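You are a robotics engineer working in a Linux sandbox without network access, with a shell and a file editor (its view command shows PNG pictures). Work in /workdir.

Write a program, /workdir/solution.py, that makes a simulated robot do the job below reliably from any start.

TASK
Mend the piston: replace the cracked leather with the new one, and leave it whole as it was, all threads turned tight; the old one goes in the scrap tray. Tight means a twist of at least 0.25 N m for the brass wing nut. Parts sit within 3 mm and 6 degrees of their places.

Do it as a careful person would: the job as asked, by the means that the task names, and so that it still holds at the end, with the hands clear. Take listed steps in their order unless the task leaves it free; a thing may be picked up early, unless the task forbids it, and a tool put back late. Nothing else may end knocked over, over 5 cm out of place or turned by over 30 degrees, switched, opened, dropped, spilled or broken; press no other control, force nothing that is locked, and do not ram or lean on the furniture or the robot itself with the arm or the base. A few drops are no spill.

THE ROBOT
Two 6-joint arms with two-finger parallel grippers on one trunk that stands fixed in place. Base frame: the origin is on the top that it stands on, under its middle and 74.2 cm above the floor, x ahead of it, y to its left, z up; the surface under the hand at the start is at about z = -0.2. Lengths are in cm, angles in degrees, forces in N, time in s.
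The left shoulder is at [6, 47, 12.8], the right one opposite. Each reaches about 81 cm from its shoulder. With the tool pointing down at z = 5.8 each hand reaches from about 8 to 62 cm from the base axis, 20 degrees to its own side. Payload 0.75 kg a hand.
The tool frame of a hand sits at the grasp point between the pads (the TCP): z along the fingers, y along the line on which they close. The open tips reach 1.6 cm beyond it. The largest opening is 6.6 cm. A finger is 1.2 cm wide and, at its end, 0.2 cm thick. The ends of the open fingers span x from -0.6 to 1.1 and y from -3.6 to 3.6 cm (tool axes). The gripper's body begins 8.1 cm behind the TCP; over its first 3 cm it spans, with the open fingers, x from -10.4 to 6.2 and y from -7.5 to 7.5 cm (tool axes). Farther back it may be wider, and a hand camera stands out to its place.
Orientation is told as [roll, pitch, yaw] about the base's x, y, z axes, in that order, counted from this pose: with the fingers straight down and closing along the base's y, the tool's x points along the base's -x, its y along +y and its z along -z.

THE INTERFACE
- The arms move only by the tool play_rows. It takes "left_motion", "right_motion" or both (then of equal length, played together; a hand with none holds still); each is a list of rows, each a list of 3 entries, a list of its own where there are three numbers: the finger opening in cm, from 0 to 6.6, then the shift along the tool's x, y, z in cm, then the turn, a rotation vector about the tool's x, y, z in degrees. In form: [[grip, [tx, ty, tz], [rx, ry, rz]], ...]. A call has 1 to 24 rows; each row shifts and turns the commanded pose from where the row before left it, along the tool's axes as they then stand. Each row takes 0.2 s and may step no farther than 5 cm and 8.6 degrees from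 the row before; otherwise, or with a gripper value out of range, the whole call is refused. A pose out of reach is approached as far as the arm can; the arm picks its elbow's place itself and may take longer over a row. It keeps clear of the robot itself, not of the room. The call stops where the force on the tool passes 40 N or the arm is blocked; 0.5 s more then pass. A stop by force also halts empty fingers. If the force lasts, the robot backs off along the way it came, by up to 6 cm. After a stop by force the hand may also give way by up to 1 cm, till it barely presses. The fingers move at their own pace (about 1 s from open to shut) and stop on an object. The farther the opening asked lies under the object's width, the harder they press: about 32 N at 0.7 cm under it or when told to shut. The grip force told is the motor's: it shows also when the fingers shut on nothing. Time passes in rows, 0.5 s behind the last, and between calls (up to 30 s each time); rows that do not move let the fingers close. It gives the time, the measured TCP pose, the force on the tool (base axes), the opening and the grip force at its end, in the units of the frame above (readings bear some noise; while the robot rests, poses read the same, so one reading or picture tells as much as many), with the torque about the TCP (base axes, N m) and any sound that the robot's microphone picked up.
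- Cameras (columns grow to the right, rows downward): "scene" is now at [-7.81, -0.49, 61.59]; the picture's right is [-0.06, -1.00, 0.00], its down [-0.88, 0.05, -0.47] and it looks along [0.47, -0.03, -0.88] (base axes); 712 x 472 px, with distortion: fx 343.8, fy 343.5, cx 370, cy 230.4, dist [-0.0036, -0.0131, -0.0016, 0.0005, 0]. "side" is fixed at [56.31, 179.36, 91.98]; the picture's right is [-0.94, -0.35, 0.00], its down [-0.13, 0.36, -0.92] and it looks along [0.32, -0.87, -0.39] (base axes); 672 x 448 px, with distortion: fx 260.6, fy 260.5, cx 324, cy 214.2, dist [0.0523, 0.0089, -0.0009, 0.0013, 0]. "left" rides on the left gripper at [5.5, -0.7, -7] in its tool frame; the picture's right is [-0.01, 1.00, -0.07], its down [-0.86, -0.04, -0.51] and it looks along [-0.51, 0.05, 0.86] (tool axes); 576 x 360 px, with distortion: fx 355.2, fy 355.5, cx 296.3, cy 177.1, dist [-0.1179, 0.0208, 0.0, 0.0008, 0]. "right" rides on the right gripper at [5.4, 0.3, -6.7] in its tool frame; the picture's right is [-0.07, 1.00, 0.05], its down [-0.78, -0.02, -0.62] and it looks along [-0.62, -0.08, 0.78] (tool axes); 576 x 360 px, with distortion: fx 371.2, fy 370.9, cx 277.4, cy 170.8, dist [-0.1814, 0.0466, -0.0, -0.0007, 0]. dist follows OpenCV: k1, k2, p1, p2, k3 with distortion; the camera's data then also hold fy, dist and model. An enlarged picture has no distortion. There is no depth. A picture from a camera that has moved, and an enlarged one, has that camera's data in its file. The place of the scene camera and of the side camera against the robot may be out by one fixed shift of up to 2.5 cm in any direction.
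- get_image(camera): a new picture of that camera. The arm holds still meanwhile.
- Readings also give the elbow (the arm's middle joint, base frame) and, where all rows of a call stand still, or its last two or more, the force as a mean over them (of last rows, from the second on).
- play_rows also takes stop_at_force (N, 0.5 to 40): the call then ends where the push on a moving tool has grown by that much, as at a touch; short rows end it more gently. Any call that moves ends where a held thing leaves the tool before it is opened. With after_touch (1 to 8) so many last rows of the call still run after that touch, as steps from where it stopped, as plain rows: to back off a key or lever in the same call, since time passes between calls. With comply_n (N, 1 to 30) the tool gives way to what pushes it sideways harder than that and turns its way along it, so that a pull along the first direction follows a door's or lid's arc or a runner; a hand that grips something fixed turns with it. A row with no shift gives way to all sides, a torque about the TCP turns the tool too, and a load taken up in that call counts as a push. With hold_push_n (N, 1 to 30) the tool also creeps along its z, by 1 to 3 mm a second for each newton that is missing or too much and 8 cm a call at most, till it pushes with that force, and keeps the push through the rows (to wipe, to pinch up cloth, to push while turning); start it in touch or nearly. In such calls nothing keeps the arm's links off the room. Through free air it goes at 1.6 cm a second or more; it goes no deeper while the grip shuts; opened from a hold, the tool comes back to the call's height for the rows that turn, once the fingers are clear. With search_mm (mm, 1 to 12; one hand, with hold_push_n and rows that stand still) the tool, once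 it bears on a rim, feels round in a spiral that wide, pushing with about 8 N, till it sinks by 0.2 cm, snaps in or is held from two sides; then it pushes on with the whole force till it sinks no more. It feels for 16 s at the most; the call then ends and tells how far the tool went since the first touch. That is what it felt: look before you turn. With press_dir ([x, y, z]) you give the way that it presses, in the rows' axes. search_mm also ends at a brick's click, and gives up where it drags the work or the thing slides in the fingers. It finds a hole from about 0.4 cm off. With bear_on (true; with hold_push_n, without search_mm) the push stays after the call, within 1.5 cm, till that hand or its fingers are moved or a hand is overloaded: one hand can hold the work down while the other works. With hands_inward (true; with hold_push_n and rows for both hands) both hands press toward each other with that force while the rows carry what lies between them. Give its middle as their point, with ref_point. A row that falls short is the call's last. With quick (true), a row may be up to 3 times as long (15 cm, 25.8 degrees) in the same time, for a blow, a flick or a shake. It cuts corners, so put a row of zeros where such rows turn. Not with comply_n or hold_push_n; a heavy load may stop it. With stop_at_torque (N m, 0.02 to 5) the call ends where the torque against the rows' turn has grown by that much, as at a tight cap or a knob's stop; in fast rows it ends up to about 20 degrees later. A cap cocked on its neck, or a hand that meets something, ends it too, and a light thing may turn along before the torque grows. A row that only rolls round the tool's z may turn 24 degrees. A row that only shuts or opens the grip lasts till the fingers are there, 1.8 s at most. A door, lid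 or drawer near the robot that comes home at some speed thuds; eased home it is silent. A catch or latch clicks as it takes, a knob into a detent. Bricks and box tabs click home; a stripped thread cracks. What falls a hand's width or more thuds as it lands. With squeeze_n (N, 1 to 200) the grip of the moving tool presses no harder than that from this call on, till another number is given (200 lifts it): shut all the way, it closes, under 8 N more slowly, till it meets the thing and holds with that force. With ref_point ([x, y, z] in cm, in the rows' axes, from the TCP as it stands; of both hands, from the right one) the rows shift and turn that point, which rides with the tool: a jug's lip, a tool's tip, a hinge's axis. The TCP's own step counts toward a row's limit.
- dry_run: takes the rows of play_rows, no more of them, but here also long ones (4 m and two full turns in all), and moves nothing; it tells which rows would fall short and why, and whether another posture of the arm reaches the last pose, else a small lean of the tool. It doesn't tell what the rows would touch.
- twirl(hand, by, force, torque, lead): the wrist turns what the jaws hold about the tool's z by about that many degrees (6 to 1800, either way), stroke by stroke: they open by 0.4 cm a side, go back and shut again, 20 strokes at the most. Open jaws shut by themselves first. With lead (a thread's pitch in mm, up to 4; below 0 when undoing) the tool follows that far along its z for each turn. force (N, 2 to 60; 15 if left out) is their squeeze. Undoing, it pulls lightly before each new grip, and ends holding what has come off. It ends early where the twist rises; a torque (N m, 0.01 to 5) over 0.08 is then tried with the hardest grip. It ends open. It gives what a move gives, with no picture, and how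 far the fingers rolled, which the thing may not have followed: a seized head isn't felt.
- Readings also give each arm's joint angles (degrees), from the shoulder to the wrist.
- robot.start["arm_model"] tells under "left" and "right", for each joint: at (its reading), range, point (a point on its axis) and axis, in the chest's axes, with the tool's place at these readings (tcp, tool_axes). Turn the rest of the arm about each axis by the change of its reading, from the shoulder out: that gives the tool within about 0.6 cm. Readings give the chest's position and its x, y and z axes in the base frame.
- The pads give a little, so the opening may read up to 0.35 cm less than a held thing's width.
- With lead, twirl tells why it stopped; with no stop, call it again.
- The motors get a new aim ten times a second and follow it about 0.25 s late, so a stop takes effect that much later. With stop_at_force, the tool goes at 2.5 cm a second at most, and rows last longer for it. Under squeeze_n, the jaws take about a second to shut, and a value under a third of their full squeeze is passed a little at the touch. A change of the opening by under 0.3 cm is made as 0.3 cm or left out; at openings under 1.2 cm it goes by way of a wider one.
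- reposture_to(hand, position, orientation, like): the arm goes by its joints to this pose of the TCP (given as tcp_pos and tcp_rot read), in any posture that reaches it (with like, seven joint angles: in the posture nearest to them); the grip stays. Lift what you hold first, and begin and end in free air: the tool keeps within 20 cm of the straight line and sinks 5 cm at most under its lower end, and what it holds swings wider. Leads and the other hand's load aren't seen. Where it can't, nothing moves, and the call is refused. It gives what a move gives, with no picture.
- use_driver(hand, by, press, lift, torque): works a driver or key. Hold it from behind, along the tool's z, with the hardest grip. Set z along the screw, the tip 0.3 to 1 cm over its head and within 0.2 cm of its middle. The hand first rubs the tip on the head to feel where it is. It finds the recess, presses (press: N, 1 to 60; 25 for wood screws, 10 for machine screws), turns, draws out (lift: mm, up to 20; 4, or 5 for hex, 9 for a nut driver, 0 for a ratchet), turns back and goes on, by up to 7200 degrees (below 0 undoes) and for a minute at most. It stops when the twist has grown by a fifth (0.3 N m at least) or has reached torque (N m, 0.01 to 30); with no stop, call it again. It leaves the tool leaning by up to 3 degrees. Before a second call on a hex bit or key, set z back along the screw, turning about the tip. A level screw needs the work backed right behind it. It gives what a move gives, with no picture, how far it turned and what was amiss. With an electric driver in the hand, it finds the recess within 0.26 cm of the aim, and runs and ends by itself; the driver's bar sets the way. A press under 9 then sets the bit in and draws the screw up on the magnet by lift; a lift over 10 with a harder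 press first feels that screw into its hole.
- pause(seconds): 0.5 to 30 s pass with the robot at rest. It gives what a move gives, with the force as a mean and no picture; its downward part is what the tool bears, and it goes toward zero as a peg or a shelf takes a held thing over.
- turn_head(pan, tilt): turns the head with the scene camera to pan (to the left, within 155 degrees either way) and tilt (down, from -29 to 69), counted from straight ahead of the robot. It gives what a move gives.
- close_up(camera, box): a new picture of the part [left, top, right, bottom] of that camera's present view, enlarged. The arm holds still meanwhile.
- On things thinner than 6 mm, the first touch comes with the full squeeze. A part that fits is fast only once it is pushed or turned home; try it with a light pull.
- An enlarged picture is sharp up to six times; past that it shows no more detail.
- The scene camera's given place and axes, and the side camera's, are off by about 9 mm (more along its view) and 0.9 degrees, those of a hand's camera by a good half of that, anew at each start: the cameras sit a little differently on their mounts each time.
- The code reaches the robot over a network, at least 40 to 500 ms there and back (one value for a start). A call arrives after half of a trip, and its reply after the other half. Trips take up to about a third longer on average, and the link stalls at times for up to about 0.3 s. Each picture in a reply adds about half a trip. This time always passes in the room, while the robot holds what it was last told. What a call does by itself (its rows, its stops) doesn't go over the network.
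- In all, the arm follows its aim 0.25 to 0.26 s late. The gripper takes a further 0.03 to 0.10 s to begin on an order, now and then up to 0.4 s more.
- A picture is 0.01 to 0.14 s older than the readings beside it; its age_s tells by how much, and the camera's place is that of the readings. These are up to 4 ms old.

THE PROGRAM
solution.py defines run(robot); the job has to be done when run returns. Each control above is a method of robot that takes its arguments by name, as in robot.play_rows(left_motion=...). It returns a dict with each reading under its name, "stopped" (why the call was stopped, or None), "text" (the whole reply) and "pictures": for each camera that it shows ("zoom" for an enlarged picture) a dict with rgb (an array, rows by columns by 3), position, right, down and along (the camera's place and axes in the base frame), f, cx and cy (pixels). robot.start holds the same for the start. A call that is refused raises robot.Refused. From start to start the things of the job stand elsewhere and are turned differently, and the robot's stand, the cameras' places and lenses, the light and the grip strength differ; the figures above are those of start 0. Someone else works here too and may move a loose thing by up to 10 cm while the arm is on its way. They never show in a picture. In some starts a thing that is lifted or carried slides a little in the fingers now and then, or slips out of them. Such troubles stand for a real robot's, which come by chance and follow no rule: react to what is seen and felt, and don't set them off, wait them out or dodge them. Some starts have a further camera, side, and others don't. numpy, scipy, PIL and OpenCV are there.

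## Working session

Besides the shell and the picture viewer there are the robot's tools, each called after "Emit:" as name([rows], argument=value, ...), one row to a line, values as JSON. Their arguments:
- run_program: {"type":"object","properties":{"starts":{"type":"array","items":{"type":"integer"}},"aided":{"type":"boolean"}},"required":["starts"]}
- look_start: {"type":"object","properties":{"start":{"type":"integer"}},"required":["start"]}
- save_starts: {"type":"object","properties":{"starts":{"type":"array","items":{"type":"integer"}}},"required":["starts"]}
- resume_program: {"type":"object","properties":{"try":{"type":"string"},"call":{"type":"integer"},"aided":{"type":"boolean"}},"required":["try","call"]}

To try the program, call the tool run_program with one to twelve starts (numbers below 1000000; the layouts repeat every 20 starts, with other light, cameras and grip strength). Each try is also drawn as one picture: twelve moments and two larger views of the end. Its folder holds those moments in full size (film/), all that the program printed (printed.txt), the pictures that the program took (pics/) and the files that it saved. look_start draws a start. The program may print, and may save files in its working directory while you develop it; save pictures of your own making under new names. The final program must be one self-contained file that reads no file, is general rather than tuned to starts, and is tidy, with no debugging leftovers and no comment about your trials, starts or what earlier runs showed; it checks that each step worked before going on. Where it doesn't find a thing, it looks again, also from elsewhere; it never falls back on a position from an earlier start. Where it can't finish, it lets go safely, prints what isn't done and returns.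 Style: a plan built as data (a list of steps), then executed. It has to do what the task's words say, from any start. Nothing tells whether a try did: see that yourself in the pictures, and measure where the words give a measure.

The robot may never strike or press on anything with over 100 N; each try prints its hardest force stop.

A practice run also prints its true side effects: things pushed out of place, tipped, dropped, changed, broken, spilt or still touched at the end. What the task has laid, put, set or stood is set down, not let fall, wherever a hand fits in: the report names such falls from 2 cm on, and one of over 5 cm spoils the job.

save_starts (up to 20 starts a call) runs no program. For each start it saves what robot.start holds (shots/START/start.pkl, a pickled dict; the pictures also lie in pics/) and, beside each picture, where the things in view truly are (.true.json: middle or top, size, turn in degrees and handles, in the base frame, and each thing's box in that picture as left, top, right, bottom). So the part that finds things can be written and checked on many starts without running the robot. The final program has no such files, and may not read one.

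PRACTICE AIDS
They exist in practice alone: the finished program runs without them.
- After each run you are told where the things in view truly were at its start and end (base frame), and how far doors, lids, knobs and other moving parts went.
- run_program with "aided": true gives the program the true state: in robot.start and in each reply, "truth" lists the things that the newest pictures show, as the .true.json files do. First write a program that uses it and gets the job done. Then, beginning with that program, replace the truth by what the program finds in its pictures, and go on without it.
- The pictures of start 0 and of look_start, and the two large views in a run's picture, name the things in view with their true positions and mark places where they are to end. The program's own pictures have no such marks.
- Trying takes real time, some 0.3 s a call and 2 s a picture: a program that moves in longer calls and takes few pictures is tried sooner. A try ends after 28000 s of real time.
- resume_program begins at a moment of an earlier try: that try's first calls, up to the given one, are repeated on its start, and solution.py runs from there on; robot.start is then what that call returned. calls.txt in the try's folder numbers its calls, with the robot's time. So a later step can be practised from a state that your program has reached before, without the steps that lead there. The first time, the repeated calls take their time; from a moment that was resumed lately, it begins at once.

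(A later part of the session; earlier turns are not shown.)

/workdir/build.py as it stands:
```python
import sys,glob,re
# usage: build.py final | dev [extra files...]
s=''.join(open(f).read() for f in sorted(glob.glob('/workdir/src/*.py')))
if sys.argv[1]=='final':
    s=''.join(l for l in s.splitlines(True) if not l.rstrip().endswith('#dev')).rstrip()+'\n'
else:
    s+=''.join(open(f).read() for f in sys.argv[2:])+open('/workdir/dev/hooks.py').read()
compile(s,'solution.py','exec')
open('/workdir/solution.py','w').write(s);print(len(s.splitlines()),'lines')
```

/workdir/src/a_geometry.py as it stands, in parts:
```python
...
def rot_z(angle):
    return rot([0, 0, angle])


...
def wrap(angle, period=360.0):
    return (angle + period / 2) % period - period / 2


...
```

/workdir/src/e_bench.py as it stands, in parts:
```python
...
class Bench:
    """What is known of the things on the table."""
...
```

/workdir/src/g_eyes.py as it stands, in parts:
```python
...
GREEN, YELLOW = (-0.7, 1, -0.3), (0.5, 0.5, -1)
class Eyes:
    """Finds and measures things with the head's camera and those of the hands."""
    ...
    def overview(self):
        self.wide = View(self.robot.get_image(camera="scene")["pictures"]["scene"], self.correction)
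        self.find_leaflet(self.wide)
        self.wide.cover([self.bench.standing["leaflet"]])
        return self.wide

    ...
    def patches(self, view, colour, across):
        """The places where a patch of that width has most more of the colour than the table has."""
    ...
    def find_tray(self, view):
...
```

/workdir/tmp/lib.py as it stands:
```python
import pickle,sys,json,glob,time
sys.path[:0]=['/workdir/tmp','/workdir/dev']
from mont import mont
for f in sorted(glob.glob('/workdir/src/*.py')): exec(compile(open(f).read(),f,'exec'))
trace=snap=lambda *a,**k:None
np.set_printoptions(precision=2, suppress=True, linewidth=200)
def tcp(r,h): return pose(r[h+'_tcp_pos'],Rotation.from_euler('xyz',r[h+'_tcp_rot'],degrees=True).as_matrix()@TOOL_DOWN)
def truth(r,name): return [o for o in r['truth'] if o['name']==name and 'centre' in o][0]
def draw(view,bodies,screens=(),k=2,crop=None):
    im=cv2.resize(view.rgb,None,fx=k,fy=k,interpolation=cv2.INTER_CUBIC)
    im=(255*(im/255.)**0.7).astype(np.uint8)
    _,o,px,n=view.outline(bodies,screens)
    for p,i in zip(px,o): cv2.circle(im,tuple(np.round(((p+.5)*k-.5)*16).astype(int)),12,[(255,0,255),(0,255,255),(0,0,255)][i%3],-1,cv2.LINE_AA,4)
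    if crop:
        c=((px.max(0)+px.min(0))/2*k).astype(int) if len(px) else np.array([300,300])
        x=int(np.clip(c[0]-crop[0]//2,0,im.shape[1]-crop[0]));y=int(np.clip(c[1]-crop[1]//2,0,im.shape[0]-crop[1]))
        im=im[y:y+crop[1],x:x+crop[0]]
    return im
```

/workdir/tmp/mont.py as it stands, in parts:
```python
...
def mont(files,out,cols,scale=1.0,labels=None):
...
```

```bash
cd /workdir && cat src/g_eyes.py
```

```text
# ---------------------------------------------------------------- eyes

SEEN = 0.3    # the support from which a picture confirms a thing where it is expected
FOUND = 0.45  # the support that it takes anywhere else
CELL = 0.25
TABLE_MAP = lattice(np.arange(-5, 75, CELL), np.arange(-50, 50, CELL), [0]).reshape(320, 400, 3)
GREEN, YELLOW = (-0.7, 1, -0.3), (0.5, 0.5, -1)


class Eyes:
    """Finds and measures things with the head's camera and those of the hands."""

    def __init__(self, robot, bench, hands):
        self.robot, self.bench, self.hands = robot, bench, hands
        self.correction = np.eye(4)  # of the place that the head's camera is said to have
        self.wide = None
        self.rods = {}  # the piston's pose as each arm saw it last from close by

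    # The head's camera.

    def overview(self):
        self.wide = View(self.robot.get_image(camera="scene")["pictures"]["scene"], self.correction)
        self.find_leaflet(self.wide)
        self.wide.cover([self.bench.standing["leaflet"]])
        return self.wide

    def zoom(self, point, reach):
        """An enlarged picture of what lies within reach of the point."""
        size = np.array([self.wide.width, self.wide.height])
        local = apply(inverse(self.correction @ self.wide.told), point)
        half = size * min(reach * self.wide.focal[1] / local[2] / size[1], 0.5)
        middle = np.clip(self.wide.project(local), half, size - half)
        reply = self.robot.close_up(camera="scene", box=np.r_[middle - half, middle + half].round().tolist())
        return View(reply["pictures"]["zoom"], self.correction)

    def patches(self, view, colour, across):
        """The places where a patch of that width has most more of the colour than the table has."""
        points = TABLE_MAP + self.bench.table * UP
        pixels = view.pixels(points + UP)
        tint = view.sample(view.tone, pixels) @ colour
        excess = np.clip(tint - np.median(tint[view.shows(pixels)]), 0, 0.5) * view.shows(pixels)
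        score = ndimage.gaussian_filter(excess, across / 3 / CELL)
        for _ in range(3):
            point = points[np.unravel_index(score.argmax(), score.shape)]
            score[norm(points - point, axis=2) < across] = 0
            yield point

    def find_leaflet(self, view):
        """The leaflet's foot is the longest straight step from table to white."""
        steps = []
        for turn in range(-50, 51, 2):
            points = TABLE_MAP @ rot_z(turn).T + self.bench.table * UP
            blue = view.sample(view.tone, view.pixels(points))[..., 2]
            step = np.clip(ndimage.minimum_filter1d(blue, 3, 0)[4:] - blue[:-4], 0, 0.35)
            step = ndimage.uniform_filter1d(step, int(45 / CELL), 1, mode="constant")
            steps.append((step.max(), pose(points[2:][np.unravel_index(step.argmax(), step.shape)], rot_z(turn))))
        trace("leaflet", max(steps, key=first)[0], max(steps, key=first)[1][:3, 3], bearing(max(steps, key=first)[1][:3, 0]))  #dev
        self.bench.standing["leaflet"] = LEAFLET, max(steps, key=first)[1]

    def find_tray(self, view):
        for point in self.patches(view, YELLOW, 10):
            guesses = [twisted(pose(point), [0, 0, 0, 0, 0, turn, long, wide, 0])
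                       for turn, long, wide in product(range(0, 180, 6), (-0.06, 0.06), (-0.06, 0.06))]
            support, place = locate(view, [(tray_walls(*TRAY_SIZE), np.eye(4))], guesses,
                                    [0.5, 0.5, 0.05, 0.1, 0.1, 4, 0.06, 0.06, 0.06], 14)
            trace("tray", support, place[:3, 3], bearing(place[:3, 0]), TRAY_SIZE * norm(place[:3, :3], axis=0))  #dev
            if support > SEEN:
                self.bench.standing["tray"] = tray_walls(*TRAY_SIZE * norm(place[:3, :3], axis=0)), rigid(place)
                return
        raise Trouble("the scrap tray is not in sight")

    def find_piston(self):
        bench = self.bench
        for pan, tilt in ((0, 62), (30, 55), (-30, 55), (0, 40)):
            self.robot.turn_head(pan=pan, tilt=tilt)
            for point in self.patches(self.overview(), GREEN, 8):
                view = self.zoom(point + 7 * UP, 12)
                guesses = [scaled(pose(point, rot_z(turn)), size)
                           for turn, size in product(range(0, 180, 8), (0.9, 0.97, 1.04, 1.11))]
                support, foot = locate(view, moved(inverse(bench.level(0)), bench.piston_shape()), guesses,
                                       [1, 1, 2, 1, 1, 4], 90)
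                trace("piston", support, foot[:3, 3], bearing(foot[:3, 0]), norm(foot[:3, 0]))  #dev
                if support > SEEN:
                    eye = view.frame[:3, 3]
                    farther = eye[2] / (eye[2] - foot[2, 3])
                    bench.size = farther * norm(foot[:3, 0])
                    foot = pose(eye + farther * (foot[:3, 3] - eye), rot_z(bearing(foot[:3, 0])))
                    bench.piston = foot @ inverse(bench.level(0))
                    return
        raise Trouble("the piston is not in sight")

    def align_head(self):
        """Corrects the place of the head's camera by the piston, which the hands have measured."""
        bench = self.bench
        view = self.zoom((bench.piston @ bench.level(7))[:3, 3], 10)
        guesses = [shifted(bench.piston, rise * UP) for rise in (-2, 0, 2)]
        support, seen = locate(view, bench.piston_shape(), guesses, [1, 1, 1.5, 0.7, 0.7, 0.7], 110)
        trace("head", support, twist_between(bench.piston, seen))  #dev
        if support < SEEN:
            raise Trouble("the head's camera does not show the piston")
        self.correction = bench.piston @ inverse(seen) @ self.correction

    # The hands' cameras.

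    def calibrate(self):
        """Looks at the piston with both hands, and solves for its place and size and the joints' offsets."""
        bench, hands, sights = self.bench, self.hands, []
        guess, foot = bench.piston, (bench.piston @ bench.level(0))[:3, 3]
        spread = np.r_[np.tile([1.3, 1, 1, 3, 3, 2.5], 2), 1.5, 1.5, 1.5, 1, 0.05]

        def unpack(values):
            values = values * spread
            return (dict(zip(hands.arms, values[:12].reshape(2, 6))),
                    twisted(guess, [*values[12:15], 0, 0, values[15]]), 1 + values[16])

        def misfit(values):
            offsets, piston, size = unpack(values)
            found = [arm.tool_at(joints, offsets[arm]) @ arm.camera @ pose(size * seen[:3, 3], seen[:3, :3])
                     for arm, joints, seen in sights]
            return np.concatenate([values] + [twist_between(piston, each) * [20, 20, 12, 4, 4, 3] for each in found])

        values = np.zeros(len(spread))
        for arm in reversed(hands.nearest_first(foot)):
            hands.use(arm)
            count = 0
            for viewpoint in ((10, 25, 0, 0), (10, 13, 20, 35), (5, 20, 0, -35),
                              (14, 22, 10, 20), (12, 18, 10, -20), (8, 28, 0, 30)):
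                view = hands.look_at(foot, *viewpoint) if count < 3 else None
                if view is None:
                    continue
                guesses = [bench.piston] if count else [
                    twisted(bench.piston, [0, 0, rise, *tilt, 0])
                    for rise in (-2, 0, 2) for tilt in ((0, 0), (4, 0), (-4, 0), (0, 4), (0, -4))]
                support, found = locate(view, bench.piston_shape(), guesses, [1, 1, 1, 4, 4, 4], 40 if count else 90)
                if support > FOUND:
                    count += 1
                    seen = inverse(view.frame) @ found
                    sights.append((arm, arm.joints, pose(seen[:3, 3] / bench.size, seen[:3, :3])))
                    values = least_squares(misfit, values, loss="soft_l1", f_scale=3).x
                    offsets, bench.piston, bench.size = unpack(values)
                    for each in hands.arms:
                        each.offsets = offsets[each]
                trace("calib", support, values * spread, bench.size, "res", abs(misfit(values)[16:]).max())  #dev
            if count < 2:
                raise Trouble(f"the {arm.name} hand's camera does not show the piston")
        bench.nut = bench.level(NUT.seat)

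    def see_rod(self, view):
        """The piston's pose as this arm, in its present posture, sees it."""
        bench, hands = self.bench, self.hands
        screens = moved(bench.piston @ bench.nut, bench.shape(NUT)) if NUT in bench.stack else []
        if hands.held:
            screens = moved(hands.arm.tool @ hands.hold, bench.shape(hands.held))
        shape = bench.piston_shape(without=NUT)
        _, counts = view.support(*(moved(inverse(view.frame), bodies) for bodies in (moved(bench.piston, shape), screens)))
        if counts.sum() > 110:
            support, rod = locate(view, shape, [bench.piston], [0.08, 0.08, 0.08, 0.15, 0.15, 0.3], 12, screens)
            trace("  rod", support, counts.sum(), twist_between(bench.piston, rod))  #dev
            if support < SEEN:
                raise Trouble("the piston is not in sight")
            self.rods[hands.arm] = rod
        return self.rods.get(hands.arm, bench.piston)

    def see_on_rod(self, view, rod, part):
        """Whether the part is on its seat; the nut may be anywhere on its thread, and is measured."""
        bench = self.bench
        screens = moved(rod, bench.piston_shape(without=part))
        if part is not NUT:
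            seat = rod @ bench.level(part.seat)
            support, place = locate(view, bench.shape(part), [seat], [0.1, 0.1, 0.15, 1.5, 1.5, 1], 0, screens)
            trace("  on rod", part.name, support, twist_between(seat, place))  #dev
            return support > FOUND - 0.05 and norm((place - seat)[:3, 3]) < 0.3
        anywhere = [shifted(bench.level(NUT.seat), gap * UP) @ pose(axes=rot_z(turn))
                    for gap, turn in product((0, 0.3, 0.6, 0.9, 1.2), range(0, 180, 8))]
        for guesses in ([bench.nut], anywhere):
            support, place = locate(view, bench.shape(NUT), [rod @ guess for guess in guesses],
                                    [0.02, 0.02, 0.2, 0.3, 0.3, 10], 0)
            trace("  nut", support, (inverse(rod @ bench.level(NUT.seat)) @ place)[2, 3], bearing((inverse(rod) @ place)[:3, 0]), [(truth_of(NUT.name) or {}).get(k) for k in ("foot_top_z", "yaw", "tilt")])  #dev
            if support > FOUND - 0.05:
                bench.nut = on_axis(inverse(rod) @ place)
                return True
        return False

    def see_hold(self, view):
        """Measures how the held part sits in the fingers; rubber is a little squashed."""
        hands, part = self.hands, self.hands.held
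        hands.check_grip()
        squash = 0.06 if part is VALVE else 0.001
        guess = hands.arm.tool @ hands.hold
        guesses = [twisted(guess, [0, 0, 0, 0, 0, 0, 0, -times * squash, 0]) for times in range(3 if part is VALVE else 1)]
        support, place = locate(view, self.bench.shape(part), guesses, [0.15, 0.15, 0.1, 2, 2, 4, 0.001, squash, 0.001], 15)
        trace("  hold", support, twist_between(guess, rigid(place)), norm(place[:3, 1]), "tips in part", apply(inverse(place) @ hands.arm.tool, PAD), "tilt", angle_between(place[:3, 2], UP), (truth_of(part.name) or {}).get("tilt"))  #dev
        if support < SEEN:
            raise Trouble(f"the {part.name} is not seen in the fingers")
        hands.hold = inverse(hands.arm.tool) @ rigid(place)

    def see_lying(self, part):
        """Measures the place of a loose part from the hand that hovers over it."""
        guess = self.bench.lying[part]
        support, place = locate(self.hands.arm.look(), self.bench.shape(part), [guess], [0.5, 0.5, 0.15, 0.5, 0.5, 8], 40)
        trace("  lying", part.name, support, twist_between(guess, place), place[2, 3] - self.bench.table)  #dev
        if support < FOUND - 0.05:
            raise Trouble(f"the {part.name} is not where it was")
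        self.bench.lying[part] = place
        return place

    # Searching.

    def search(self, view, part, middle, reach):
        """Looks for the part on the table round the middle; tells whether it is there."""
        bench = self.bench
        view.cover(bench.obstacles(ignore=part))
        depth = norm(middle - view.frame[:3, 3])
        spacing = depth / 6
        steps = np.arange(-round(reach / spacing), round(reach / spacing) + 1) * spacing
        points = [point for point in middle + lattice(steps, steps, [0]) if view.shows(view.pixels(point), -60) or True]
        guesses = [pose(point, rot_z(turn)) for point in points for turn in range(0, 180, 15 if part is NUT else 180)]
        support, place = locate(view, bench.shape(part), guesses, [0.5, 0.5, 0.3, 0.5, 0.5, 8], int(view.focal[0] / 9))
        trace("  search", part.name, support, place[:3, 3], (truth_of(part.name) or {}).get("centre"))  #dev
        if support > FOUND:
            bench.lying[part] = place
        return support > FOUND

    def find(self, part):
        """Looks for a loose part: where it was, on the rod, all over the table, and from the hands."""
        bench, hands = self.bench, self.hands
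        foot = (bench.piston @ bench.level(0))[:3, 3]
        known = bench.lying.pop(part, None)
        if known is not None and self.search(self.zoom(known[:3, 3], 14), part, known[:3, 3], 14):
            return
        if all(part.seat > other.seat for other in bench.stack) and known is None:
            if self.see_on_rod(self.zoom(bench.piston[:3, 3], 8), bench.piston, part):
                bench.stack.append(part)
                return
        near = foot if known is None else known[:3, 3]
        for middle in sorted(lattice((5, 25, 45), (-17, 17), [bench.table]), key=lambda point: norm(point - near)):
            if self.search(self.zoom(middle, 15), part, middle, 22):
                return
        if hands.held is None:
            for middle in (foot + [9, 0, 0], bench.tray_floor, near, foot * [0, 0, 1]):
                for arm in hands.nearest_first(middle):
                    hands.use(arm)
                    view = hands.look_at(middle, 13, 20)
                    if view is not None and self.search(view, part, middle, 18):
                        return hands.park()
            hands.park()

    def review(self):
        """Looks where the tray and all loose parts are."""
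        self.hands.park()
        self.find_tray(self.overview())
        for part in PARTS:
            if part not in self.bench.stack and part is not self.hands.held:
                self.find(part)
```

```bash
cd /workdir && cat src/h_nut.py src/i_job.py
```

```text
# ---------------------------------------------------------------- the wing nut

THREAD_PITCH = 0.15
TIGHT = 0.43  # N m as read at the wrist: the 0.25 asked for, the joint's friction and a margin


class NutTurner:
    """Turns the wing nut by its hub, half a turn at a stroke. Angles count anticlockwise from above."""

    def __init__(self, robot, bench, hands, eyes):
        self.robot, self.bench, self.hands, self.eyes = robot, bench, hands, eyes
        self.rod = None

    def azimuth(self, way):
        """The hand's azimuth at the start of a stroke that way: on flats of the hub, behind the wings."""
        nut = self.bench.piston @ self.bench.nut
        start = bearing(nut[:3, 3] - self.hands.arm.shoulder) - 60 * way
        return start + wrap(bearing(nut[:3, 0]) + 22.5 * way - start, 180)

    def at_hub(self, azimuth):
        axes = swing(UP, self.rod[:3, 2]) @ tool_axes(azimuth)
        return tips_at(apply(self.rod @ self.bench.nut, NUT.grip_height * UP) + 0.2 * axes[:, 0], axes)

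    def approach(self, way):
        hands = self.hands
        hands.use(hands.nearest_first(self.bench.piston[:3, 3])[0])
        self.rod = self.bench.piston
        hands.travel(shifted(self.at_hub(self.azimuth(way)), UP))

    def measure(self):
        view = self.hands.arm.look()
        self.rod = self.eyes.see_rod(view)
        if not self.eyes.see_on_rod(view, self.rod, NUT):
            self.bench.stack.remove(NUT)
            raise Trouble("the wing nut is not seen on the rod")

    def grip(self, way):
        arm = self.hands.arm
        self.measure()
        goal = self.at_hub(self.azimuth(way))
        if norm(twist_between(arm.tool, goal) / [0.4, 0.4, 0.4, 3, 3, 3]) > 1:
            arm.follow(arm.sweep(arm.joints, arm.joints_for(goal)))
        arm.settle(goal, across=0.17, upright=0.17)
        self.hands.close_on(NUT, self.rod @ self.bench.nut)

    def turn(self, angle, step, push=0.0, **options):
        """Turns the gripped nut; tells whether it went all the way."""
        arm, stopped = self.hands.arm, False
        start, spin = inverse(self.rod) @ arm.tool, arm.joints[5]
        path = [arm.joints_for(self.rod @ shifted(screwed(share * angle), -push * UP) @ start)
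                for share in eased(abs(angle) / step)]
        try:
            arm.follow(path, free=False, quick=step > 8, **options)
        except Halted:
            stopped = True
        self.bench.nut = self.bench.nut @ screwed(spin - arm.joints[5])
        self.hands.state("turned", self.rod)  #dev
        return not stopped

    def stroke(self, way, step, **options):
        return self.turn(self.hands.arm.joints[5] + 90 * way, step, **options)

    def swing_back(self, way):
        arm = self.hands.arm
        self.hands.release()
        end = self.azimuth(way)
        angle = arm.joints[5] - arm.joints_for(self.at_hub(end))[5]
        arm.follow([arm.joints_for(self.at_hub(end - (1 - share) * angle)) for share in eased(9)], quick=True)

    def lift_off(self):
        """Pulls lightly, and lifts the nut clear if it comes; tells whether it did."""
        hands, start = self.hands, self.hands.arm.tool
        if not hands.gripping(0.17) or hands.arm.feel_to(shifted(start, 0.4 * UP), 0.3) > 0.26:
            hands.state("held", self.rod)  #dev
            return False
        hands.state("comes", self.rod)  #dev
        return hands.arm.feel_to(shifted(start, (2.4 - self.bench.nut_gap) * UP), 0.3) < 0.5 and hands.gripping()

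    def unscrew(self):
        """Ends with the nut in the hand, over the rod."""
        self.approach(1)
        for _ in range(26):
            self.grip(1)
            if self.bench.nut_gap < 0.2:
                self.stroke(1, 8)
            else:
                self.stroke(1, 20, stop_at_torque=0.25)
            if self.bench.nut_gap > 0.7 and self.lift_off():
                return self.bench.stack.remove(NUT)
            self.swing_back(1)
        raise Trouble("the wing nut does not come off")

    def catch_thread(self, rod):
        """With the held nut resting on the rod's tip: gives it its first half turn under a light push."""
        self.rod = rod
        self.bench.nut = on_axis(inverse(rod) @ self.hands.arm.tool @ self.hands.hold)
        self.bench.stack.append(NUT)
        self.stroke(-1, 8, push=0.25, stop_at_torque=0.15)
        self.swing_back(-1)

    def torque_up(self):
        """Turns on in small steps while it reads the torque; tells whether the nut became tight."""
        arm = self.hands.arm
        start = inverse(self.rod) @ arm.tool
        for angle in np.arange(3.0, 46, 2.5):
            arm.follow([arm.joints_for(self.rod @ screwed(-angle) @ start)], free=False)
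            at_once = arm.torque
            arm.note(self.robot.pause(seconds=0.5))
            trace("tight", angle, arm.joints[5], at_once, arm.torque, arm.width, (truth_of(NUT.name) or {}).get("yaw"))  #dev
            if (at_once + arm.torque) / 2 >= TIGHT:
                return True
            if angle > 18 and arm.torque < 0.15:
                break
        return False

    def screw_down(self):
        self.approach(-1)
        for count in range(26):
            self.grip(-1)
            gap = self.bench.nut_gap
            if 0.25 < gap < 0.7:
                ran = self.stroke(-1, 20, stop_at_torque=0.2)
            else:
                ran = self.stroke(-1, 8, push=0.1 * (gap > 0.5), stop_at_torque=0.12)
            if not ran and gap < 0.3 and self.torque_up():
                self.hands.release()
                return self.measure()
            if gap > 0.6 and (count > 10 or not ran and self.hands.arm.torque > 0.2):
                self.hands.release()
                self.unscrew()
                break
            self.swing_back(-1)
        raise Trouble("the wing nut does not run down its thread")


def screwed(angle):
    return pose(THREAD_PITCH * angle / 360 * UP, rot_z(angle))


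# ---------------------------------------------------------------- the job

class Job:
    """The steps of the repair. Each begins from wherever its part is, so it can be tried again."""

    def __init__(self, robot):
        self.robot = robot
        self.bench = Bench()
        self.hands = Hands(robot, self.bench)
        self.eyes = Eyes(robot, self.bench, self.hands)
        self.turner = NutTurner(robot, self.bench, self.hands, self.eyes)

    # Taking.

    def take(self, part, *stations):
        """Takes the part, with a grasp that also serves at the stations."""
        if part is NUT and part in self.bench.stack:
            self.turner.unscrew()
        elif part in self.bench.stack:
            self.take_off_rod(part, *stations)
        elif part in self.bench.lying:
            self.pick_up(part, *stations)
        elif part is not self.hands.held:
            raise Trouble(f"the {part.name} is nowhere in sight")

    def take_off_rod(self, part, *stations):
        bench, hands = self.bench, self.hands
        low, high = bench.over_rod(part)
        axes = hands.choose_grasp(part, (low, high), *stations)
        hands.travel(tips_at(high, axes))
        view = hands.arm.look()
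        rod = self.eyes.see_rod(view)
        if not self.eyes.see_on_rod(view, rod, part):
            bench.stack.remove(part)
            raise Trouble(f"the {part.name} is not seen on its seat")
        hands.reach_for(part, rod @ bench.level(part.seat), axes)
        bench.stack.remove(part)
        short = hands.arm.feel_to(shifted(hands.arm.tool, norm(high - low) * rod[:3, 2]), 0.5, 25)
        hands.state("lifted", rod)  #dev
        hands.check_grip()
        if short > 0.8:
            raise Trouble(f"the {part.name} sticks on the rod")

    def pick_up(self, part, *stations):
        bench, hands = self.bench, self.hands
        low, high = bench.over_place(part, bench.lying[part][:3, 3])
        if part is NUT:
            hands.use(hands.nearest_first(bench.piston[:3, 3])[0])
            flats = bearing(bench.lying[part][:3, 0]) + np.array([-22.5, 22.5, 157.5, 202.5])
            axes = tool_axes(hands.best_azimuth(hands.arm, 0, low, high, part, azimuths=flats)[1])
        else:
            axes = hands.choose_grasp(part, (low, high), *stations)
        hands.travel(tips_at(high, axes))
        hands.reach_for(part, self.eyes.see_lying(part), axes)
        del bench.lying[part]
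        hands.arm.follow(hands.arm.line(shifted(hands.arm.tool, high - low)))
        hands.check_grip()

    # Putting.

    def free_spot(self, part):
        """A bare place on the table, with room round it, for the held part."""
        bench, hands = self.bench, self.hands
        obstacles, choices = bench.obstacles(), []
        for point in lattice(np.arange(5.0, 45, 1.5), np.arange(-33.0, 34, 1.5), [bench.table]):
            away = norm((point - hands.arm.shoulder)[:2]) - 20 * np.sin(np.radians(hands.lean))
            if 21 < away < 46 and norm(point - bench.tray_floor) > 8:
                room = clearance(point[None] + 0.5 * UP, obstacles) - part.radius
                from_rod = norm((point - bench.piston[:3, 3])[:2])
                crowding = max(6 - room, 0) ** 2 + 0.3 * max(14 - min(from_rod, norm(point)), 0) ** 2
                choices.append((crowding + 0.1 * from_rod + 0.1 * max(25 - away, 0) ** 2, point))
        return min(((cost + hands.best_azimuth(hands.arm, hands.lean, *bench.over_place(part, point))[0], point)
                    for cost, point in sorted(choices, key=first)[:25]), key=first)[1]

    def set_down(self, part, point):
        bench, hands, arm = self.bench, self.hands, self.hands.arm
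        opening = min(arm.width + 1.2, OPEN)
        _, azimuth = hands.best_azimuth(arm, hands.lean, *bench.over_place(part, point), width=opening)
        hands.travel(hands.carrying(pose(point + 4 * UP), azimuth))
        self.eyes.see_hold(arm.look())
        short = arm.feel_to(hands.carrying(pose(point - 0.35 * UP), azimuth), 0.5, 12)
        hands.state(f"down {short:.2f}")  #dev
        hands.check_grip()
        if short > 1.0:
            raise Trouble(f"something is in the way of the {part.name}")
        place = arm.tool @ hands.hold
        hands.release(opening)
        bench.lying[part] = pose(place[:3, 3], rot_z(bearing(place[:3, 0])))
        arm.follow(arm.line(shifted(arm.tool, 4 * UP)))
        arm.opening = OPEN
        self.eyes.see_lying(part)

    def thread_on(self, part, azimuth, depths):
        """Lowers the held part by these depths onto the rod's tip; where the tip misses its
        hole, it tries again a little to the side. Gives the piston's pose."""
        bench, hands, arm = self.bench, self.hands, self.hands.arm
        hands.travel(hands.carrying(bench.piston @ bench.level(ROD_TOP + 0.8), azimuth))
        for aside in np.vstack([np.zeros((2, 3)), 0.18 * heading(azimuth + np.array([0, 180, 90, 270, 45, 225, 135, 315]))]):
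            view = arm.look()
            self.eyes.see_hold(view)
            rod = self.eyes.see_rod(view)
            on_tip = shifted(hands.carrying(rod @ bench.level(ROD_TOP), azimuth), aside)
            arm.settle(shifted(on_tip, 0.55 * UP), across=0.06, upright=0.25)
            for depth in depths:
                short = arm.feel_to(shifted(on_tip, -depth * UP), 0.2, 25)
                hands.state(f"enter {depth} {short:.2f}", rod)  #dev
                if short > 0.4:
                    break
            else:
                return rod
            arm.follow(arm.line(shifted(on_tip, 0.8 * UP)))
        raise Trouble(f"the {part.name} does not go onto the rod")

    # The steps.

    def clear_view(self):
        for self.hands.arm in self.hands.arms:
            self.hands.arm.look()
            self.hands.arm.reset_aim()
            self.hands.park()

    def find_piston(self):
        self.hands.park()
        self.eyes.find_piston()
        self.eyes.calibrate()
        self.hands.park()
        self.eyes.align_head()

    def find_spare(self):
        self.eyes.review()
        if NEW_LEATHER not in self.bench.lying:
            raise Trouble("the new leather is nowhere in sight")

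    def lay_aside(self, part):
        if part not in self.bench.lying:
            self.take(part)
            self.set_down(part, self.free_spot(part))

    def scrap(self, part):
        if not self.in_tray(part):
            self.take(part, self.bench.over_place(part, self.bench.tray_floor))
            self.set_down(part, self.bench.tray_floor)
            if not self.in_tray(part):
                raise Trouble(f"the {part.name} is not in the tray")

    def in_tray(self, part):
        if part in self.bench.lying:
            self.hands.park()
            self.eyes.find_tray(self.eyes.overview())
            self.eyes.find(part)
        return part in self.bench.lying and norm(self.bench.lying[part][:3, 3] - self.bench.tray_floor) < 5

    def mount(self, part):
        bench, hands = self.bench, self.hands
        if part in bench.stack:
            return
        self.take(part, bench.over_rod(part))
        _, azimuth = hands.best_azimuth(hands.arm, hands.lean, *bench.over_rod(part))
        rod = self.thread_on(part, azimuth, (0.6, 1.2))
        seated, clear = (hands.carrying(rod @ bench.level(height), azimuth) for height in (part.seat - 0.3, ROD_TOP + 1))
        short = hands.arm.feel_to(seated, 0.5)
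        hands.state(f"seated {short:.2f}", rod)  #dev
        if short > 0.8:
            raise Trouble(f"the {part.name} sticks on the rod")
        hands.release()
        hands.arm.follow(hands.arm.line(clear))
        view = hands.arm.look()
        bench.stack.append(part)
        if not self.eyes.see_on_rod(view, self.eyes.see_rod(view), part):
            bench.stack.remove(part)
            raise Trouble(f"the {part.name} is not seen on its seat")

    def fasten(self, nut):
        if nut not in self.bench.stack:
            self.take(nut)
            azimuth = bearing(self.bench.piston[:3, 3] - self.hands.arm.shoulder) + 90
            self.turner.catch_thread(self.thread_on(nut, azimuth, [0.6]))
        self.turner.screw_down()

    def withdraw(self):
        self.hands.park()

    # When a step fails.

    def back_off(self):
        """Brings the hand up into free air, with its part if that is loose and still well held."""
        bench, hands, arm = self.bench, self.hands, self.hands.arm
        if hands.held is None or hands.held in bench.stack or not hands.gripping():
            hands.release(max(arm.width + 1.2, arm.opening))
        tips = apply(arm.tool, PAD)
        top = bench.table + 4 if norm((tips - bench.piston[:3, 3])[:2]) > 5 else bench.over_rod(FOLLOWER)[1][2]
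        if tips[2] < top - 0.3:
            arm.feel_to(shifted(arm.tool, (top - tips[2]) * UP), 0.5, 25)
        if hands.held is None:
            arm.grip(OPEN)

    def attempt(self, step):
        """Does the step, taking stock and trying again where it fails; tells whether it is done."""
        for count in range(ATTEMPTS):
            try:
                if count and "tray" in self.bench.standing:
                    self.back_off()
                    self.eyes.review()
                step.action(self, *step.parts)
                return True
            except (Trouble, self.robot.Refused) as trouble:
                trace("TROUBLE", trouble)  #dev
                print(f"{step.title}: {trouble}")
        return False

    def give_up(self):
        """Lets go safely and withdraws, as far as that is possible."""
        with suppress(Trouble, self.robot.Refused):
            if self.hands.held:
                self.back_off()
            if self.hands.held:
                self.set_down(self.hands.held, self.free_spot(self.hands.held))
        with suppress(Trouble, self.robot.Refused):
            self.hands.park()


@dataclass(frozen=True)
class Step:
    title: str
    action: object
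    parts: tuple = ()


ATTEMPTS = 5
PLAN = [
    Step("clear the view", Job.clear_view),
    Step("find and measure the piston", Job.find_piston),
    Step("find the tray and the new leather", Job.find_spare),
    *(Step(f"take off the {part.name}", Job.lay_aside, (part,)) for part in (NUT, SPACER, GUARD, VALVE, FOLLOWER)),
    Step("put the cracked leather in the tray", Job.scrap, (OLD_LEATHER,)),
    *(Step(f"put on the {part.name}", Job.mount, (part,)) for part in (NEW_LEATHER, FOLLOWER, VALVE, GUARD, SPACER)),
    Step("screw the wing nut on tight", Job.fasten, (NUT,)),
    Step("check that the cracked leather is still in the tray", Job.scrap, (OLD_LEATHER,)),
    Step("take the hands away", Job.withdraw),
]


def run(robot):
    job = Job(robot)
    for index, step in enumerate(PLAN):
        if step_hook(job, step.action, step.parts): continue  #dev
        if not job.attempt(step):
            job.give_up()
            print("Not done: " + "; ".join(left.title for left in PLAN[index:]))
            return
    print("The piston is mended.")
```

```bash
cd /workdir && cat dev/hooks.py && cat tmp/dry.py tmp/ed.py tmp/o.sh tmp/show.py tmp/tr.py tmp/resume.py tmp/mont.py
```

```text
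# ======================= dev hooks
import pickle, sys, time, traceback, os
np.set_printoptions(precision=2, suppress=True, linewidth=220)
_OUT = None; _LOG = []; _N = [0]; _DIR = '.'
def trace(*a):
    print(f"[{len(_LOG)-1}]", *[round(float(x), 3) if isinstance(x, (float, np.floating)) else x for x in a], file=_OUT or sys.stdout, flush=True)
def snap(view, bodies, screens=(), label=''):
    k = 2
    im = cv2.resize(view.rgb, None, fx=k, fy=k, interpolation=cv2.INTER_CUBIC)
    im = cv2.LUT(im, (255 * (np.arange(256) / 255.) ** 0.7).astype(np.uint8))
    if bodies:
        _, o, px, n = view.outline(bodies, screens)
        for p, i in zip(px, o): cv2.circle(im, tuple(np.round(((p + .5) * k - .5) * 16).astype(int)), 14, [(255, 0, 255), (0, 255, 255), (0, 0, 255)][i % 3], -1, cv2.LINE_AA, 4)
    _N[0] += 1
    cv2.putText(im, f"{len(_LOG)-1} {label if isinstance(label, str) else round(float(label), 2)}", (8, 36), 0, 1.3, (255, 255, 0), 3)
    cv2.imwrite(f"{_DIR}/s{len(_LOG)-1:04d}_{_N[0]:03d}.jpg", im[..., ::-1], [1, 85])
class Recorder:
    def __init__(s, robot):
        s.r = robot; s.start = robot.start; s.Refused = robot.Refused; _LOG.append(('start', {}, robot.start))
    def __getattr__(s, n):
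        def call(**k):
            try: r = getattr(s.r, n)(**k)
            except s.Refused as e:
                _LOG.append((n, k, {'refused': str(e)})); trace('REFUSED', n, e); raise
            _LOG.append((n, k, r))
            if r.get('stopped'): trace('STOPPED', n, r['stopped'])
            odd = {q: r[q] for q in r if not q.startswith(('left_', 'right_', 'chest', 'head', 'taken', 'left joints', 'right joints', 'stopped')) and q not in ('stopped', 'text', 'clock', 'pictures', 'truth')}
            if odd: trace('NOTE', n, odd)
            return r
        return call
def truth_of(name):
    for n, k, r in _LOG[::-1]:
        for o in r.get('truth') or []:
            if o['name'] == name and 'centre' in o: return o
def last(key):
    for n, k, r in _LOG[::-1]:
        if key in r: return r[key]
import io, base64
_K = [0]
def _named():
    return {n: o for n, o in globals().items() if isinstance(o, Part) or n in ('HEAD_POST', 'ARM_BASE', 'Arm', 'Bench', 'Hands', 'Prism', 'Lathe', 'NutTurner', 'View', 'Job', 'Eyes')}
def step_hook(job, action, parts):
    _K[0] += 1; N = {**_named(), 'robot': job.robot, 'job': job}; back = {id(o): n for n, o in N.items()}
    R = globals().get('_RESUME')
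    if R and _K[0] < R[0]: return True
    if R and _K[0] == R[0]:
        class U(pickle.Unpickler):
            def persistent_load(s, n): return N.get(n)
        job.__dict__.update(U(io.BytesIO(base64.b64decode(R[1]))).load())
    class P(pickle.Pickler):
        def persistent_id(s, o): return 'none' if isinstance(o, np.ndarray) and o.size > 1e5 else back.get(id(o))
    trace("STEP", _K[0], getattr(action, '__name__', action), *[p.name for p in parts], last("clock"))
    P(open(f'{_DIR}/state_{_K[0]}.pkl', 'wb')).dump(job.__dict__)
_run = run
def run(robot):
    global _OUT
    _OUT = open(_DIR + '/out.txt', 'w'); t = time.process_time()
    try: _run(Recorder(robot))
    except SystemExit: pass
    except Exception: trace(traceback.format_exc()); print(traceback.format_exc()[-250:])
    finally:
        trace('END calls', len(_LOG), 'pics', sum(len(r.get('pictures', ())) for n, k, r in _LOG), 'clock', last('clock'), 'cpu', time.process_time() - t)
        if _DIR == '.': pickle.dump(_LOG, open('log.pkl', 'wb'))
# dry.py START : a crude kinematic stand-in for the robot, to catch plain bugs and planning failures
import sys,glob,pickle,os,shutil,json
exec(compile(open('/workdir/solution.py').read(),'solution.py','exec'))
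A=pickle.load(open('/workdir/tmp/layouts.pkl','rb'))
class Fake:
    class Refused(Exception): pass
    def __init__(s,n):
        s.start=pickle.load(open(f'/workdir/shots/{n}/start.pkl','rb'));s.start['truth']=list(A[n].values())
        s.a={h:Arm(s,h) for h in('left','right')};s.c={};s.w={'left':6.6,'right':6.6};s.t=0
    def rep(s):
        r={'stopped':None,'clock':round(s.t,1),'text':''};s.t+=.7
        for h,a in s.a.items():
            T=a.forward(a.joints);r.update({h+'_tcp_pos':T[:3,3],h+'_tcp_rot':Rotation.from_matrix(T[:3,:3]@TOOL_DOWN).as_euler('xyz',degrees=True),h+'_width':s.w[h],h+'_torque':[0,0,0],h+'_force':[0,0,0]})
        return r
    def step(s,h):
        a=s.a[h];q=a.backward(s.c[h]);assert q[2]>3 and abs(q[5])<175 and q[4]<126,q
        lo,hi=(q-(a.LEAD*a.lead_terms(q,np.full(6,d))).sum(1) for d in(1.,-1.));a.joints=np.clip(a.joints,lo,hi)
    def reposture_to(s,hand,position,orientation):
        s.c[hand]=pose(position,Rotation.from_euler('xyz',orientation,degrees=True).as_matrix()@TOOL_DOWN);s.step(hand);return s.rep()
    def play_rows(s,**k):
        for h in s.a:
            for g,t,w in k.get(h+'_motion',[]):
                assert norm(t)<=5 and norm(w)<=(25.8 if k.get('quick') else 8.6)
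                s.c[h]=twisted(s.c[h],np.r_[t,w]);s.step(h);s.t+=.2
                if g>0: s.w[h]=g
        if 'squeeze_n' in k: s.t+=1
        return s.rep()
    def pause(s,seconds): return s.rep()
    def get_image(s,camera): return {'pictures':{camera:s.start['pictures'][camera]}}
def locate(view,model,guesses,*a,**k): return .6,guesses[0]
_c=Hands.close_on
def close_on(self,part,*a,**k):
    F.w[self.arm.name]=2*part.grip_radius*self.bench.size;_c(self,part,*a,**k)
Hands.close_on=close_on
_s=Job.survey2
def s2(self):
    b=self.bench;t=b.table;b.size=truth_of('new leather')['size'][0]/5.62;b.piston[2,3]=t+PIVOT*b.size;self.nut=b.level(NUT.seat);_s(self)
Job.survey2=s2
os.makedirs('/workdir/tmp/replay',exist_ok=True);_DIR='/workdir/tmp/replay'
for n in sys.argv[1:]:
    _LOG.clear();F=Fake(int(n));run(F)
    T=open(_DIR+'/out.txt').read().splitlines()
    print(n,T[-1],[' '.join(l.split()[2:]) for l in T if ' grasp ' in l and l.split()[3:]!=['0','0.0','0.0']],[l for l in T if ' travel ' in l and float(l.split()[-2])<min(.3,float(l.split()[-1]))])
def sub(f,*pairs):
    import glob
    f=glob.glob('/workdir/src/'+f+'*')[0] if '/' not in f else f
    s=open(f).read()
    for a,b in pairs:
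        assert s.count(a)==1,(f,a,s.count(a))
        s=s.replace(a,b)
    open(f,'w').write(s)
def between(f,a,b,new):
    import glob
    f=glob.glob('/workdir/src/'+f+'*')[0] if '/' not in f else f
    s=open(f).read();i=s.index(a);j=s.index(b,i) if b else len(s)
    open(f,'w').write(s[:i]+new+s[j:])
#!/bin/bash
# o.sh RUN from to [grep-args]
f=$(ls -d /workdir/runs/*$1 2>/dev/null | tail -1)/out.txt; [ "$1" = r ] && f=/workdir/tmp/replay/out.txt
a=$2; b=$3; shift 3
awk -v a=$a -v b=$b '{if(match($0,/^\[[0-9]+\]/)) n=substr($0,2,RLENGTH-2)+0; if(n>=a&&n<=b)print}' $f | sed "s/'name': '[a-z ]*', //; s/'size.*'yaw'//; s/  */ /g; s/\[ /[/g; s/'foot_top_z'//" | grep "${@:-.}" | cut -c1-170
import sys,glob;sys.path.insert(0,'/workdir/tmp')
from mont import mont
from PIL import Image
import numpy as np
# show.py run cols scale calls...   (c=crop)
run=glob.glob(f'/workdir/runs/*{sys.argv[1]}')[-1] if sys.argv[1]!='r' else '/workdir/tmp/replay'
cols=int(sys.argv[2]);sc=sys.argv[3];crop=sc.endswith('c');sc=float(sc.rstrip('c'))
fs=sorted(glob.glob(run+'/s0*.jpg')+glob.glob(run+'/s1*.jpg'));num=lambda f:int(f.split('/')[-1][1:5])
sel=[]
for a in sys.argv[4:]:
    lo,hi=(a.split('-')*2)[:2];sel+=[f for f in fs if int(lo)<=num(f)<=int(hi)]
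ims=[np.array(Image.open(f)) for f in sel or fs]
if crop: ims=[i[0:620,280:880] for i in ims]
mont(ims,'/workdir/tmp/a.jpg',cols,sc);print(len(ims))
# tr.py RUN from to names...
import sys,glob,pickle
L=pickle.load(open(glob.glob(f'/workdir/runs/*{sys.argv[1]}')[-1]+'/log.pkl','rb'))
for i in range(int(sys.argv[2]),min(int(sys.argv[3])+1,len(L))):
    r=L[i][2];print(i,L[i][0][:4],*[(o['centre'],o['yaw'],o['tilt']) for n in sys.argv[4:] for o in r.get('truth') or [] if n in o['name'] and 'centre' in o],[r.get(h+'_force') for h in('left','right') if h+'_motion' in L[i][1]])
# resume.py RUN STEP : writes dev/resume.py
import sys,glob,base64
run=glob.glob(f'/workdir/runs/*{sys.argv[1]}')[-1]
open('/workdir/dev/resume.py','w').write(f"_RESUME=({sys.argv[2]},{base64.b64encode(open(f'{run}/state_{sys.argv[2]}.pkl','rb').read())!r})\n")
print([l for l in open(run+'/out.txt') if f'STEP {sys.argv[2]} ' in l])
import sys
from PIL import Image, ImageDraw
def mont(files,out,cols,scale=1.0,labels=None):
    ims=[Image.open(f).convert('RGB') if isinstance(f,str) else Image.fromarray(f) for f in files]
    w=int(max(i.width for i in ims)*scale);h=int(max(i.height for i in ims)*scale)
    rows=(len(ims)+cols-1)//cols
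    M=Image.new('RGB',(w*cols,h*rows))
    for k,i in enumerate(ims):
        i=i.resize((int(i.width*scale),int(i.height*scale)),Image.LANCZOS)
        if labels: ImageDraw.Draw(i).text((3,3),str(labels[k]),fill=(255,255,0))
        M.paste(i,((k%cols)*w,(k//cols)*h))
    M.save(out)
if __name__=='__main__':
    mont(sys.argv[4:],sys.argv[1],int(sys.argv[2]),float(sys.argv[3]),[f.split('/')[-1] for f in sys.argv[4:]])
```

View /workdir/start0/pics/000_scene.png

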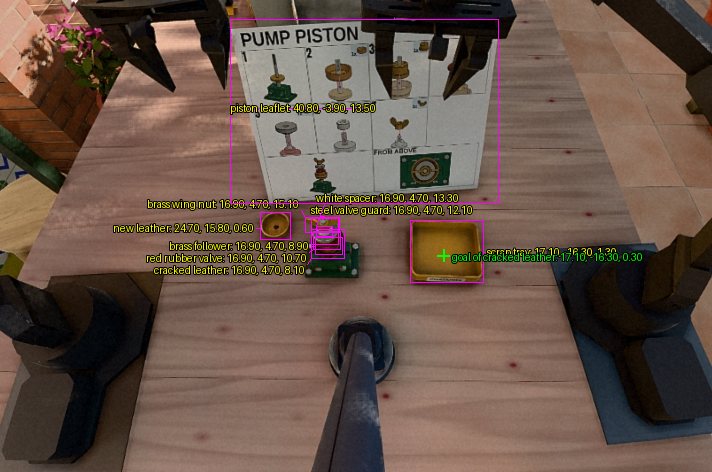

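```bash
cd /workdir/tmp && cat > t.py <<'E'
import lib
from lib import *
A=pickle.load(open('/workdir/tmp/layouts.pkl','rb'))
ims=[]
def snap(view,bodies,screens=(),label=''): ims.append(draw(view,bodies,screens,k=3,crop=(260,240)))
lib.snap=snap
for n in range(40):
    s=pickle.load(open(f'/workdir/shots/{n}/start.pkl','rb'));T=A[n%20]
    class R:
        get_image=lambda camera:s
    b=Bench();e=Eyes(R,b,None);out=[];lib.trace=lambda *a:out.append(a);t0=time.time()
    v=e.overview();t1=time.time();g=next(e.patches(v,GREEN,8));P=np.array(T['cracked leather']['centre'])
    try:e.find_tray(v)
    except Trouble: print('FAIL')
    t=T['scrap tray'];o=out[-1];l=T.get('piston leaflet')
    order=''.join(k.split()[-1][0] for k in sorted((k for k in T if 'centre' in T[k] and np.hypot(*(np.array(T[k]['centre'])-P)[:2])<.5),key=lambda k:T[k]['centre'][2]))
    print(n,(g-P)[:2],len(out),round(o[1],2),(o[2]-t['centre'])[:2],round(wrap(o[3]-t['yaw'],90)),o[4]-t['size'],l and ((out[0][2]-l['centre'])@rot_z(l['yaw']+90))[1].round(1),round(t1-t0,1),round(time.time()-t1,1),order)
mont(ims,'/workdir/tmp/a.jpg',8,.85)
E
python t.py
```

```text
0 [ 0.6  -0.45] 2 0.54 [ 2.04 -0.26] 0 [ 0.75  0.94 -0.69] 0.2 1.1 0.9 lfvgsn
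1 [-0.35 -0.6 ] 2 0.44 [-0.1  -0.31] 1 [ 0.41  0.95 -0.05] None 0.8 0.7 lfvgsn
2 [-0.45 -1.25] 2 0.48 [-0.07 -0.2 ] 1 [-0.11  0.84 -0.03] 1.9 1.0 0.9 lfvgsn
3 [-0.75 -0.1 ] 2 0.49 [-0.22  0.46] -1 [-0.15  0.2   0.14] -2.0 0.8 0.8 lfvgsn
4 [-0.55 -0.4 ] 2 0.5 [0.04 0.13] 1 [-0.23  0.72  0.25] -1.9 0.8 0.7 lfvgsn
5 [-2.1  1.5] 2 0.48 [-1.03  1.63] 1 [ 0.18 -0.01 -0.35] None 0.8 0.8 lfvgsn
6 [-1.65 -0.05] 2 0.56 [-0.78 -0.57] -1 [ 0.69  0.67 -0.16] -0.3 0.9 0.8 lfvgsn
7 [-0.85  0.9 ] 2 0.47 [0.15 1.06] 0 [ 0.06 -0.31 -0.35] 0.8 1.0 0.9 lfvgsn
8 [1.3  0.35] 2 0.54 [2.24 0.08] 0 [ 0.78  0.43 -0.33] 2.7 0.9 0.9 lfvgsn
9 [-1.55 -0.6 ] 2 0.46 [-0.85 -0.44] 1 [0.   0.06 0.42] -2.5 1.0 0.9 lfvgsn
10 [-1.1  0. ] 2 0.46 [-0.69  0.82] 0 [-0.04 -0.1   0.57] -0.4 1.0 0.8 lfvgsn
11 [-1.6 -1. ] 2 0.5 [-0.45 -1.91] 0 [ 0.7   0.45 -0.02] 0.9 1.0 0.8 lfvgsn
12 [-1.4   1.45] 2 0.49 [-0.14  1.44] 0 [-0.22 -0.01 -0.05] 2.2 0.9 0.8 lfvgsn
13 [-1.55  0.2 ] 2 0.48 [-0.51  1.31] 1 [ 0.05  0.01 -0.39] 1.4 0.9 0.9 lfvgsn
14 [-3. -1.] 2 0.51 [-2.06 -0.37] 0 [ 0.19 -0.16 -0.18] -3.4 0.9 0.7 lfvgsn
15 [-1.4   1.65] 2 0.47 [-0.18  1.39] 1 [ 0.26  0.02 -0.49] 1.3 0.9 0.9 lfvgsn
16 [-0.15 -3.4 ] 2 0.5 [ 0.36 -2.92] 0 [ 0.41 -0.06  0.21] -3.3 0.9 0.6 lfvgsn
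17 [-2.95 -0.45] 2 0.5 [-2.21  0.14] -1 [ 0.44  0.01 -0.48] -0.0 1.0 0.8 lfvgsn
18 [-1.3  -1.65] 2 0.53 [-0.31 -1.6 ] 0 [ 0.34  0.23 -0.44] 0.4 0.9 0.7 lfvgsn
19 [-2.3   0.05] 2 0.54 [-0.88 -0.22] 0 [ 0.14  0.43 -0.14] -0.2 0.6 0.6 lfvgsn
20 [-0.4  -1.95] 2 0.5 [ 1.15 -1.73] 0 [ 0.12  0.43 -0.37] -1.8 0.6 0.7 lfvgsn
21 [-1.35 -1.1 ] 2 0.49 [-0.64 -0.93] -1 [ 0.22  0.27 -0.29] None 0.8 0.8 lfvgsn
22 [-1.95  0.75] 2 0.49 [-1.48  1.86] 1 [-0.41  0.22  0.2 ] 3.7 0.8 0.6 lfvgsn
23 [-2.   -0.35] 2 0.52 [-1.23  0.32] 0 [-0.5   0.38  0.36] 0.5 0.9 1.0 lfvgsn
24 [-0.8   1.35] 2 0.5 [0.03 1.44] 0 [0.24 0.42 0.53] -1.2 1.0 0.7 lfvgsn
25 [-2.85  0.  ] 2 0.44 [-2.19  0.31] 3 [-0.19  0.33  0.18] None 1.0 1.0 lfvgsn
26 [-0.15 -0.3 ] 2 0.59 [ 0.81 -0.42] -1 [ 0.84  0.72 -0.83] -0.6 1.0 0.9 lfvgsn
27 [ 1.65 -0.1 ] 2 0.49 [1.96 0.51] -1 [-0.17  0.25  0.33] 0.5 1.0 1.0 lfvgsn
28 [-1.7  -0.65] 2 0.42 [-1.01 -0.07] 1 [0.36 0.67 0.17] 2.0 1.0 0.9 lfvgsn
29 [-1.8  1.4] 2 0.52 [-0.63  1.49] 1 [-0.33 -0.14 -0.09] -0.0 0.8 0.9 lfvgsn
30 [-0.35  0.25] 2 0.47 [-0.7   1.07] -1 [0.09 0.13 0.7 ] -0.6 1.0 0.9 lfvgsn
31 [1.15 0.5 ] 2 0.5 [1.95 0.45] 0 [0.13 0.55 0.24] 3.4 1.1 1.0 lfvgsn
32 [-0.4 -0.3] 2 0.5 [ 0.77 -0.14] 1 [0.04 0.03 0.02] -0.8 1.0 0.9 lfvgsn
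33 [-0.05 -0.05] 2 0.46 [ 1.63 -0.44] 2 [ 0.29  0.93 -0.83] -1.1 1.0 0.9 lfvgsn
34 [-1.    2.25] 2 0.47 [-0.39  2.66] -1 [-0.53  0.04 -0.28] 0.8 0.7 0.7 lfvgsn
35 [-2.4 -1.6] 2 0.49 [-1.05 -1.82] 1 [ 0.05  0.22 -0.26] -1.7 0.9 0.9 lfvgsn
36 [-2.65 -2.65] 2 0.48 [-1.61 -2.03] 0 [0.23 0.28 0.16] -1.8 0.7 0.6 lfvgsn
37 [ 0.3 -0.2] 2 0.49 [0.83 1.59] -1 [0.34 0.41 0.23] 0.6 0.7 0.7 lfvgsn
38 [0.7  1.35] 2 0.55 [1.69 1.44] 1 [ 0.27  0.05 -0.17] -0.1 0.7 0.6 lfvgsn
39 [-0.8   1.05] 2 0.5 [0.26 1.06] 0 [-0.16  0.02 -0.13] 1.0 1.0 0.9 lfvgsn
```

```bash
cd /workdir && python build.py dev && python -m pyflakes solution.py 2>&1 | head
```

```text
1699 lines
python3.13: No module named pyflakes
```

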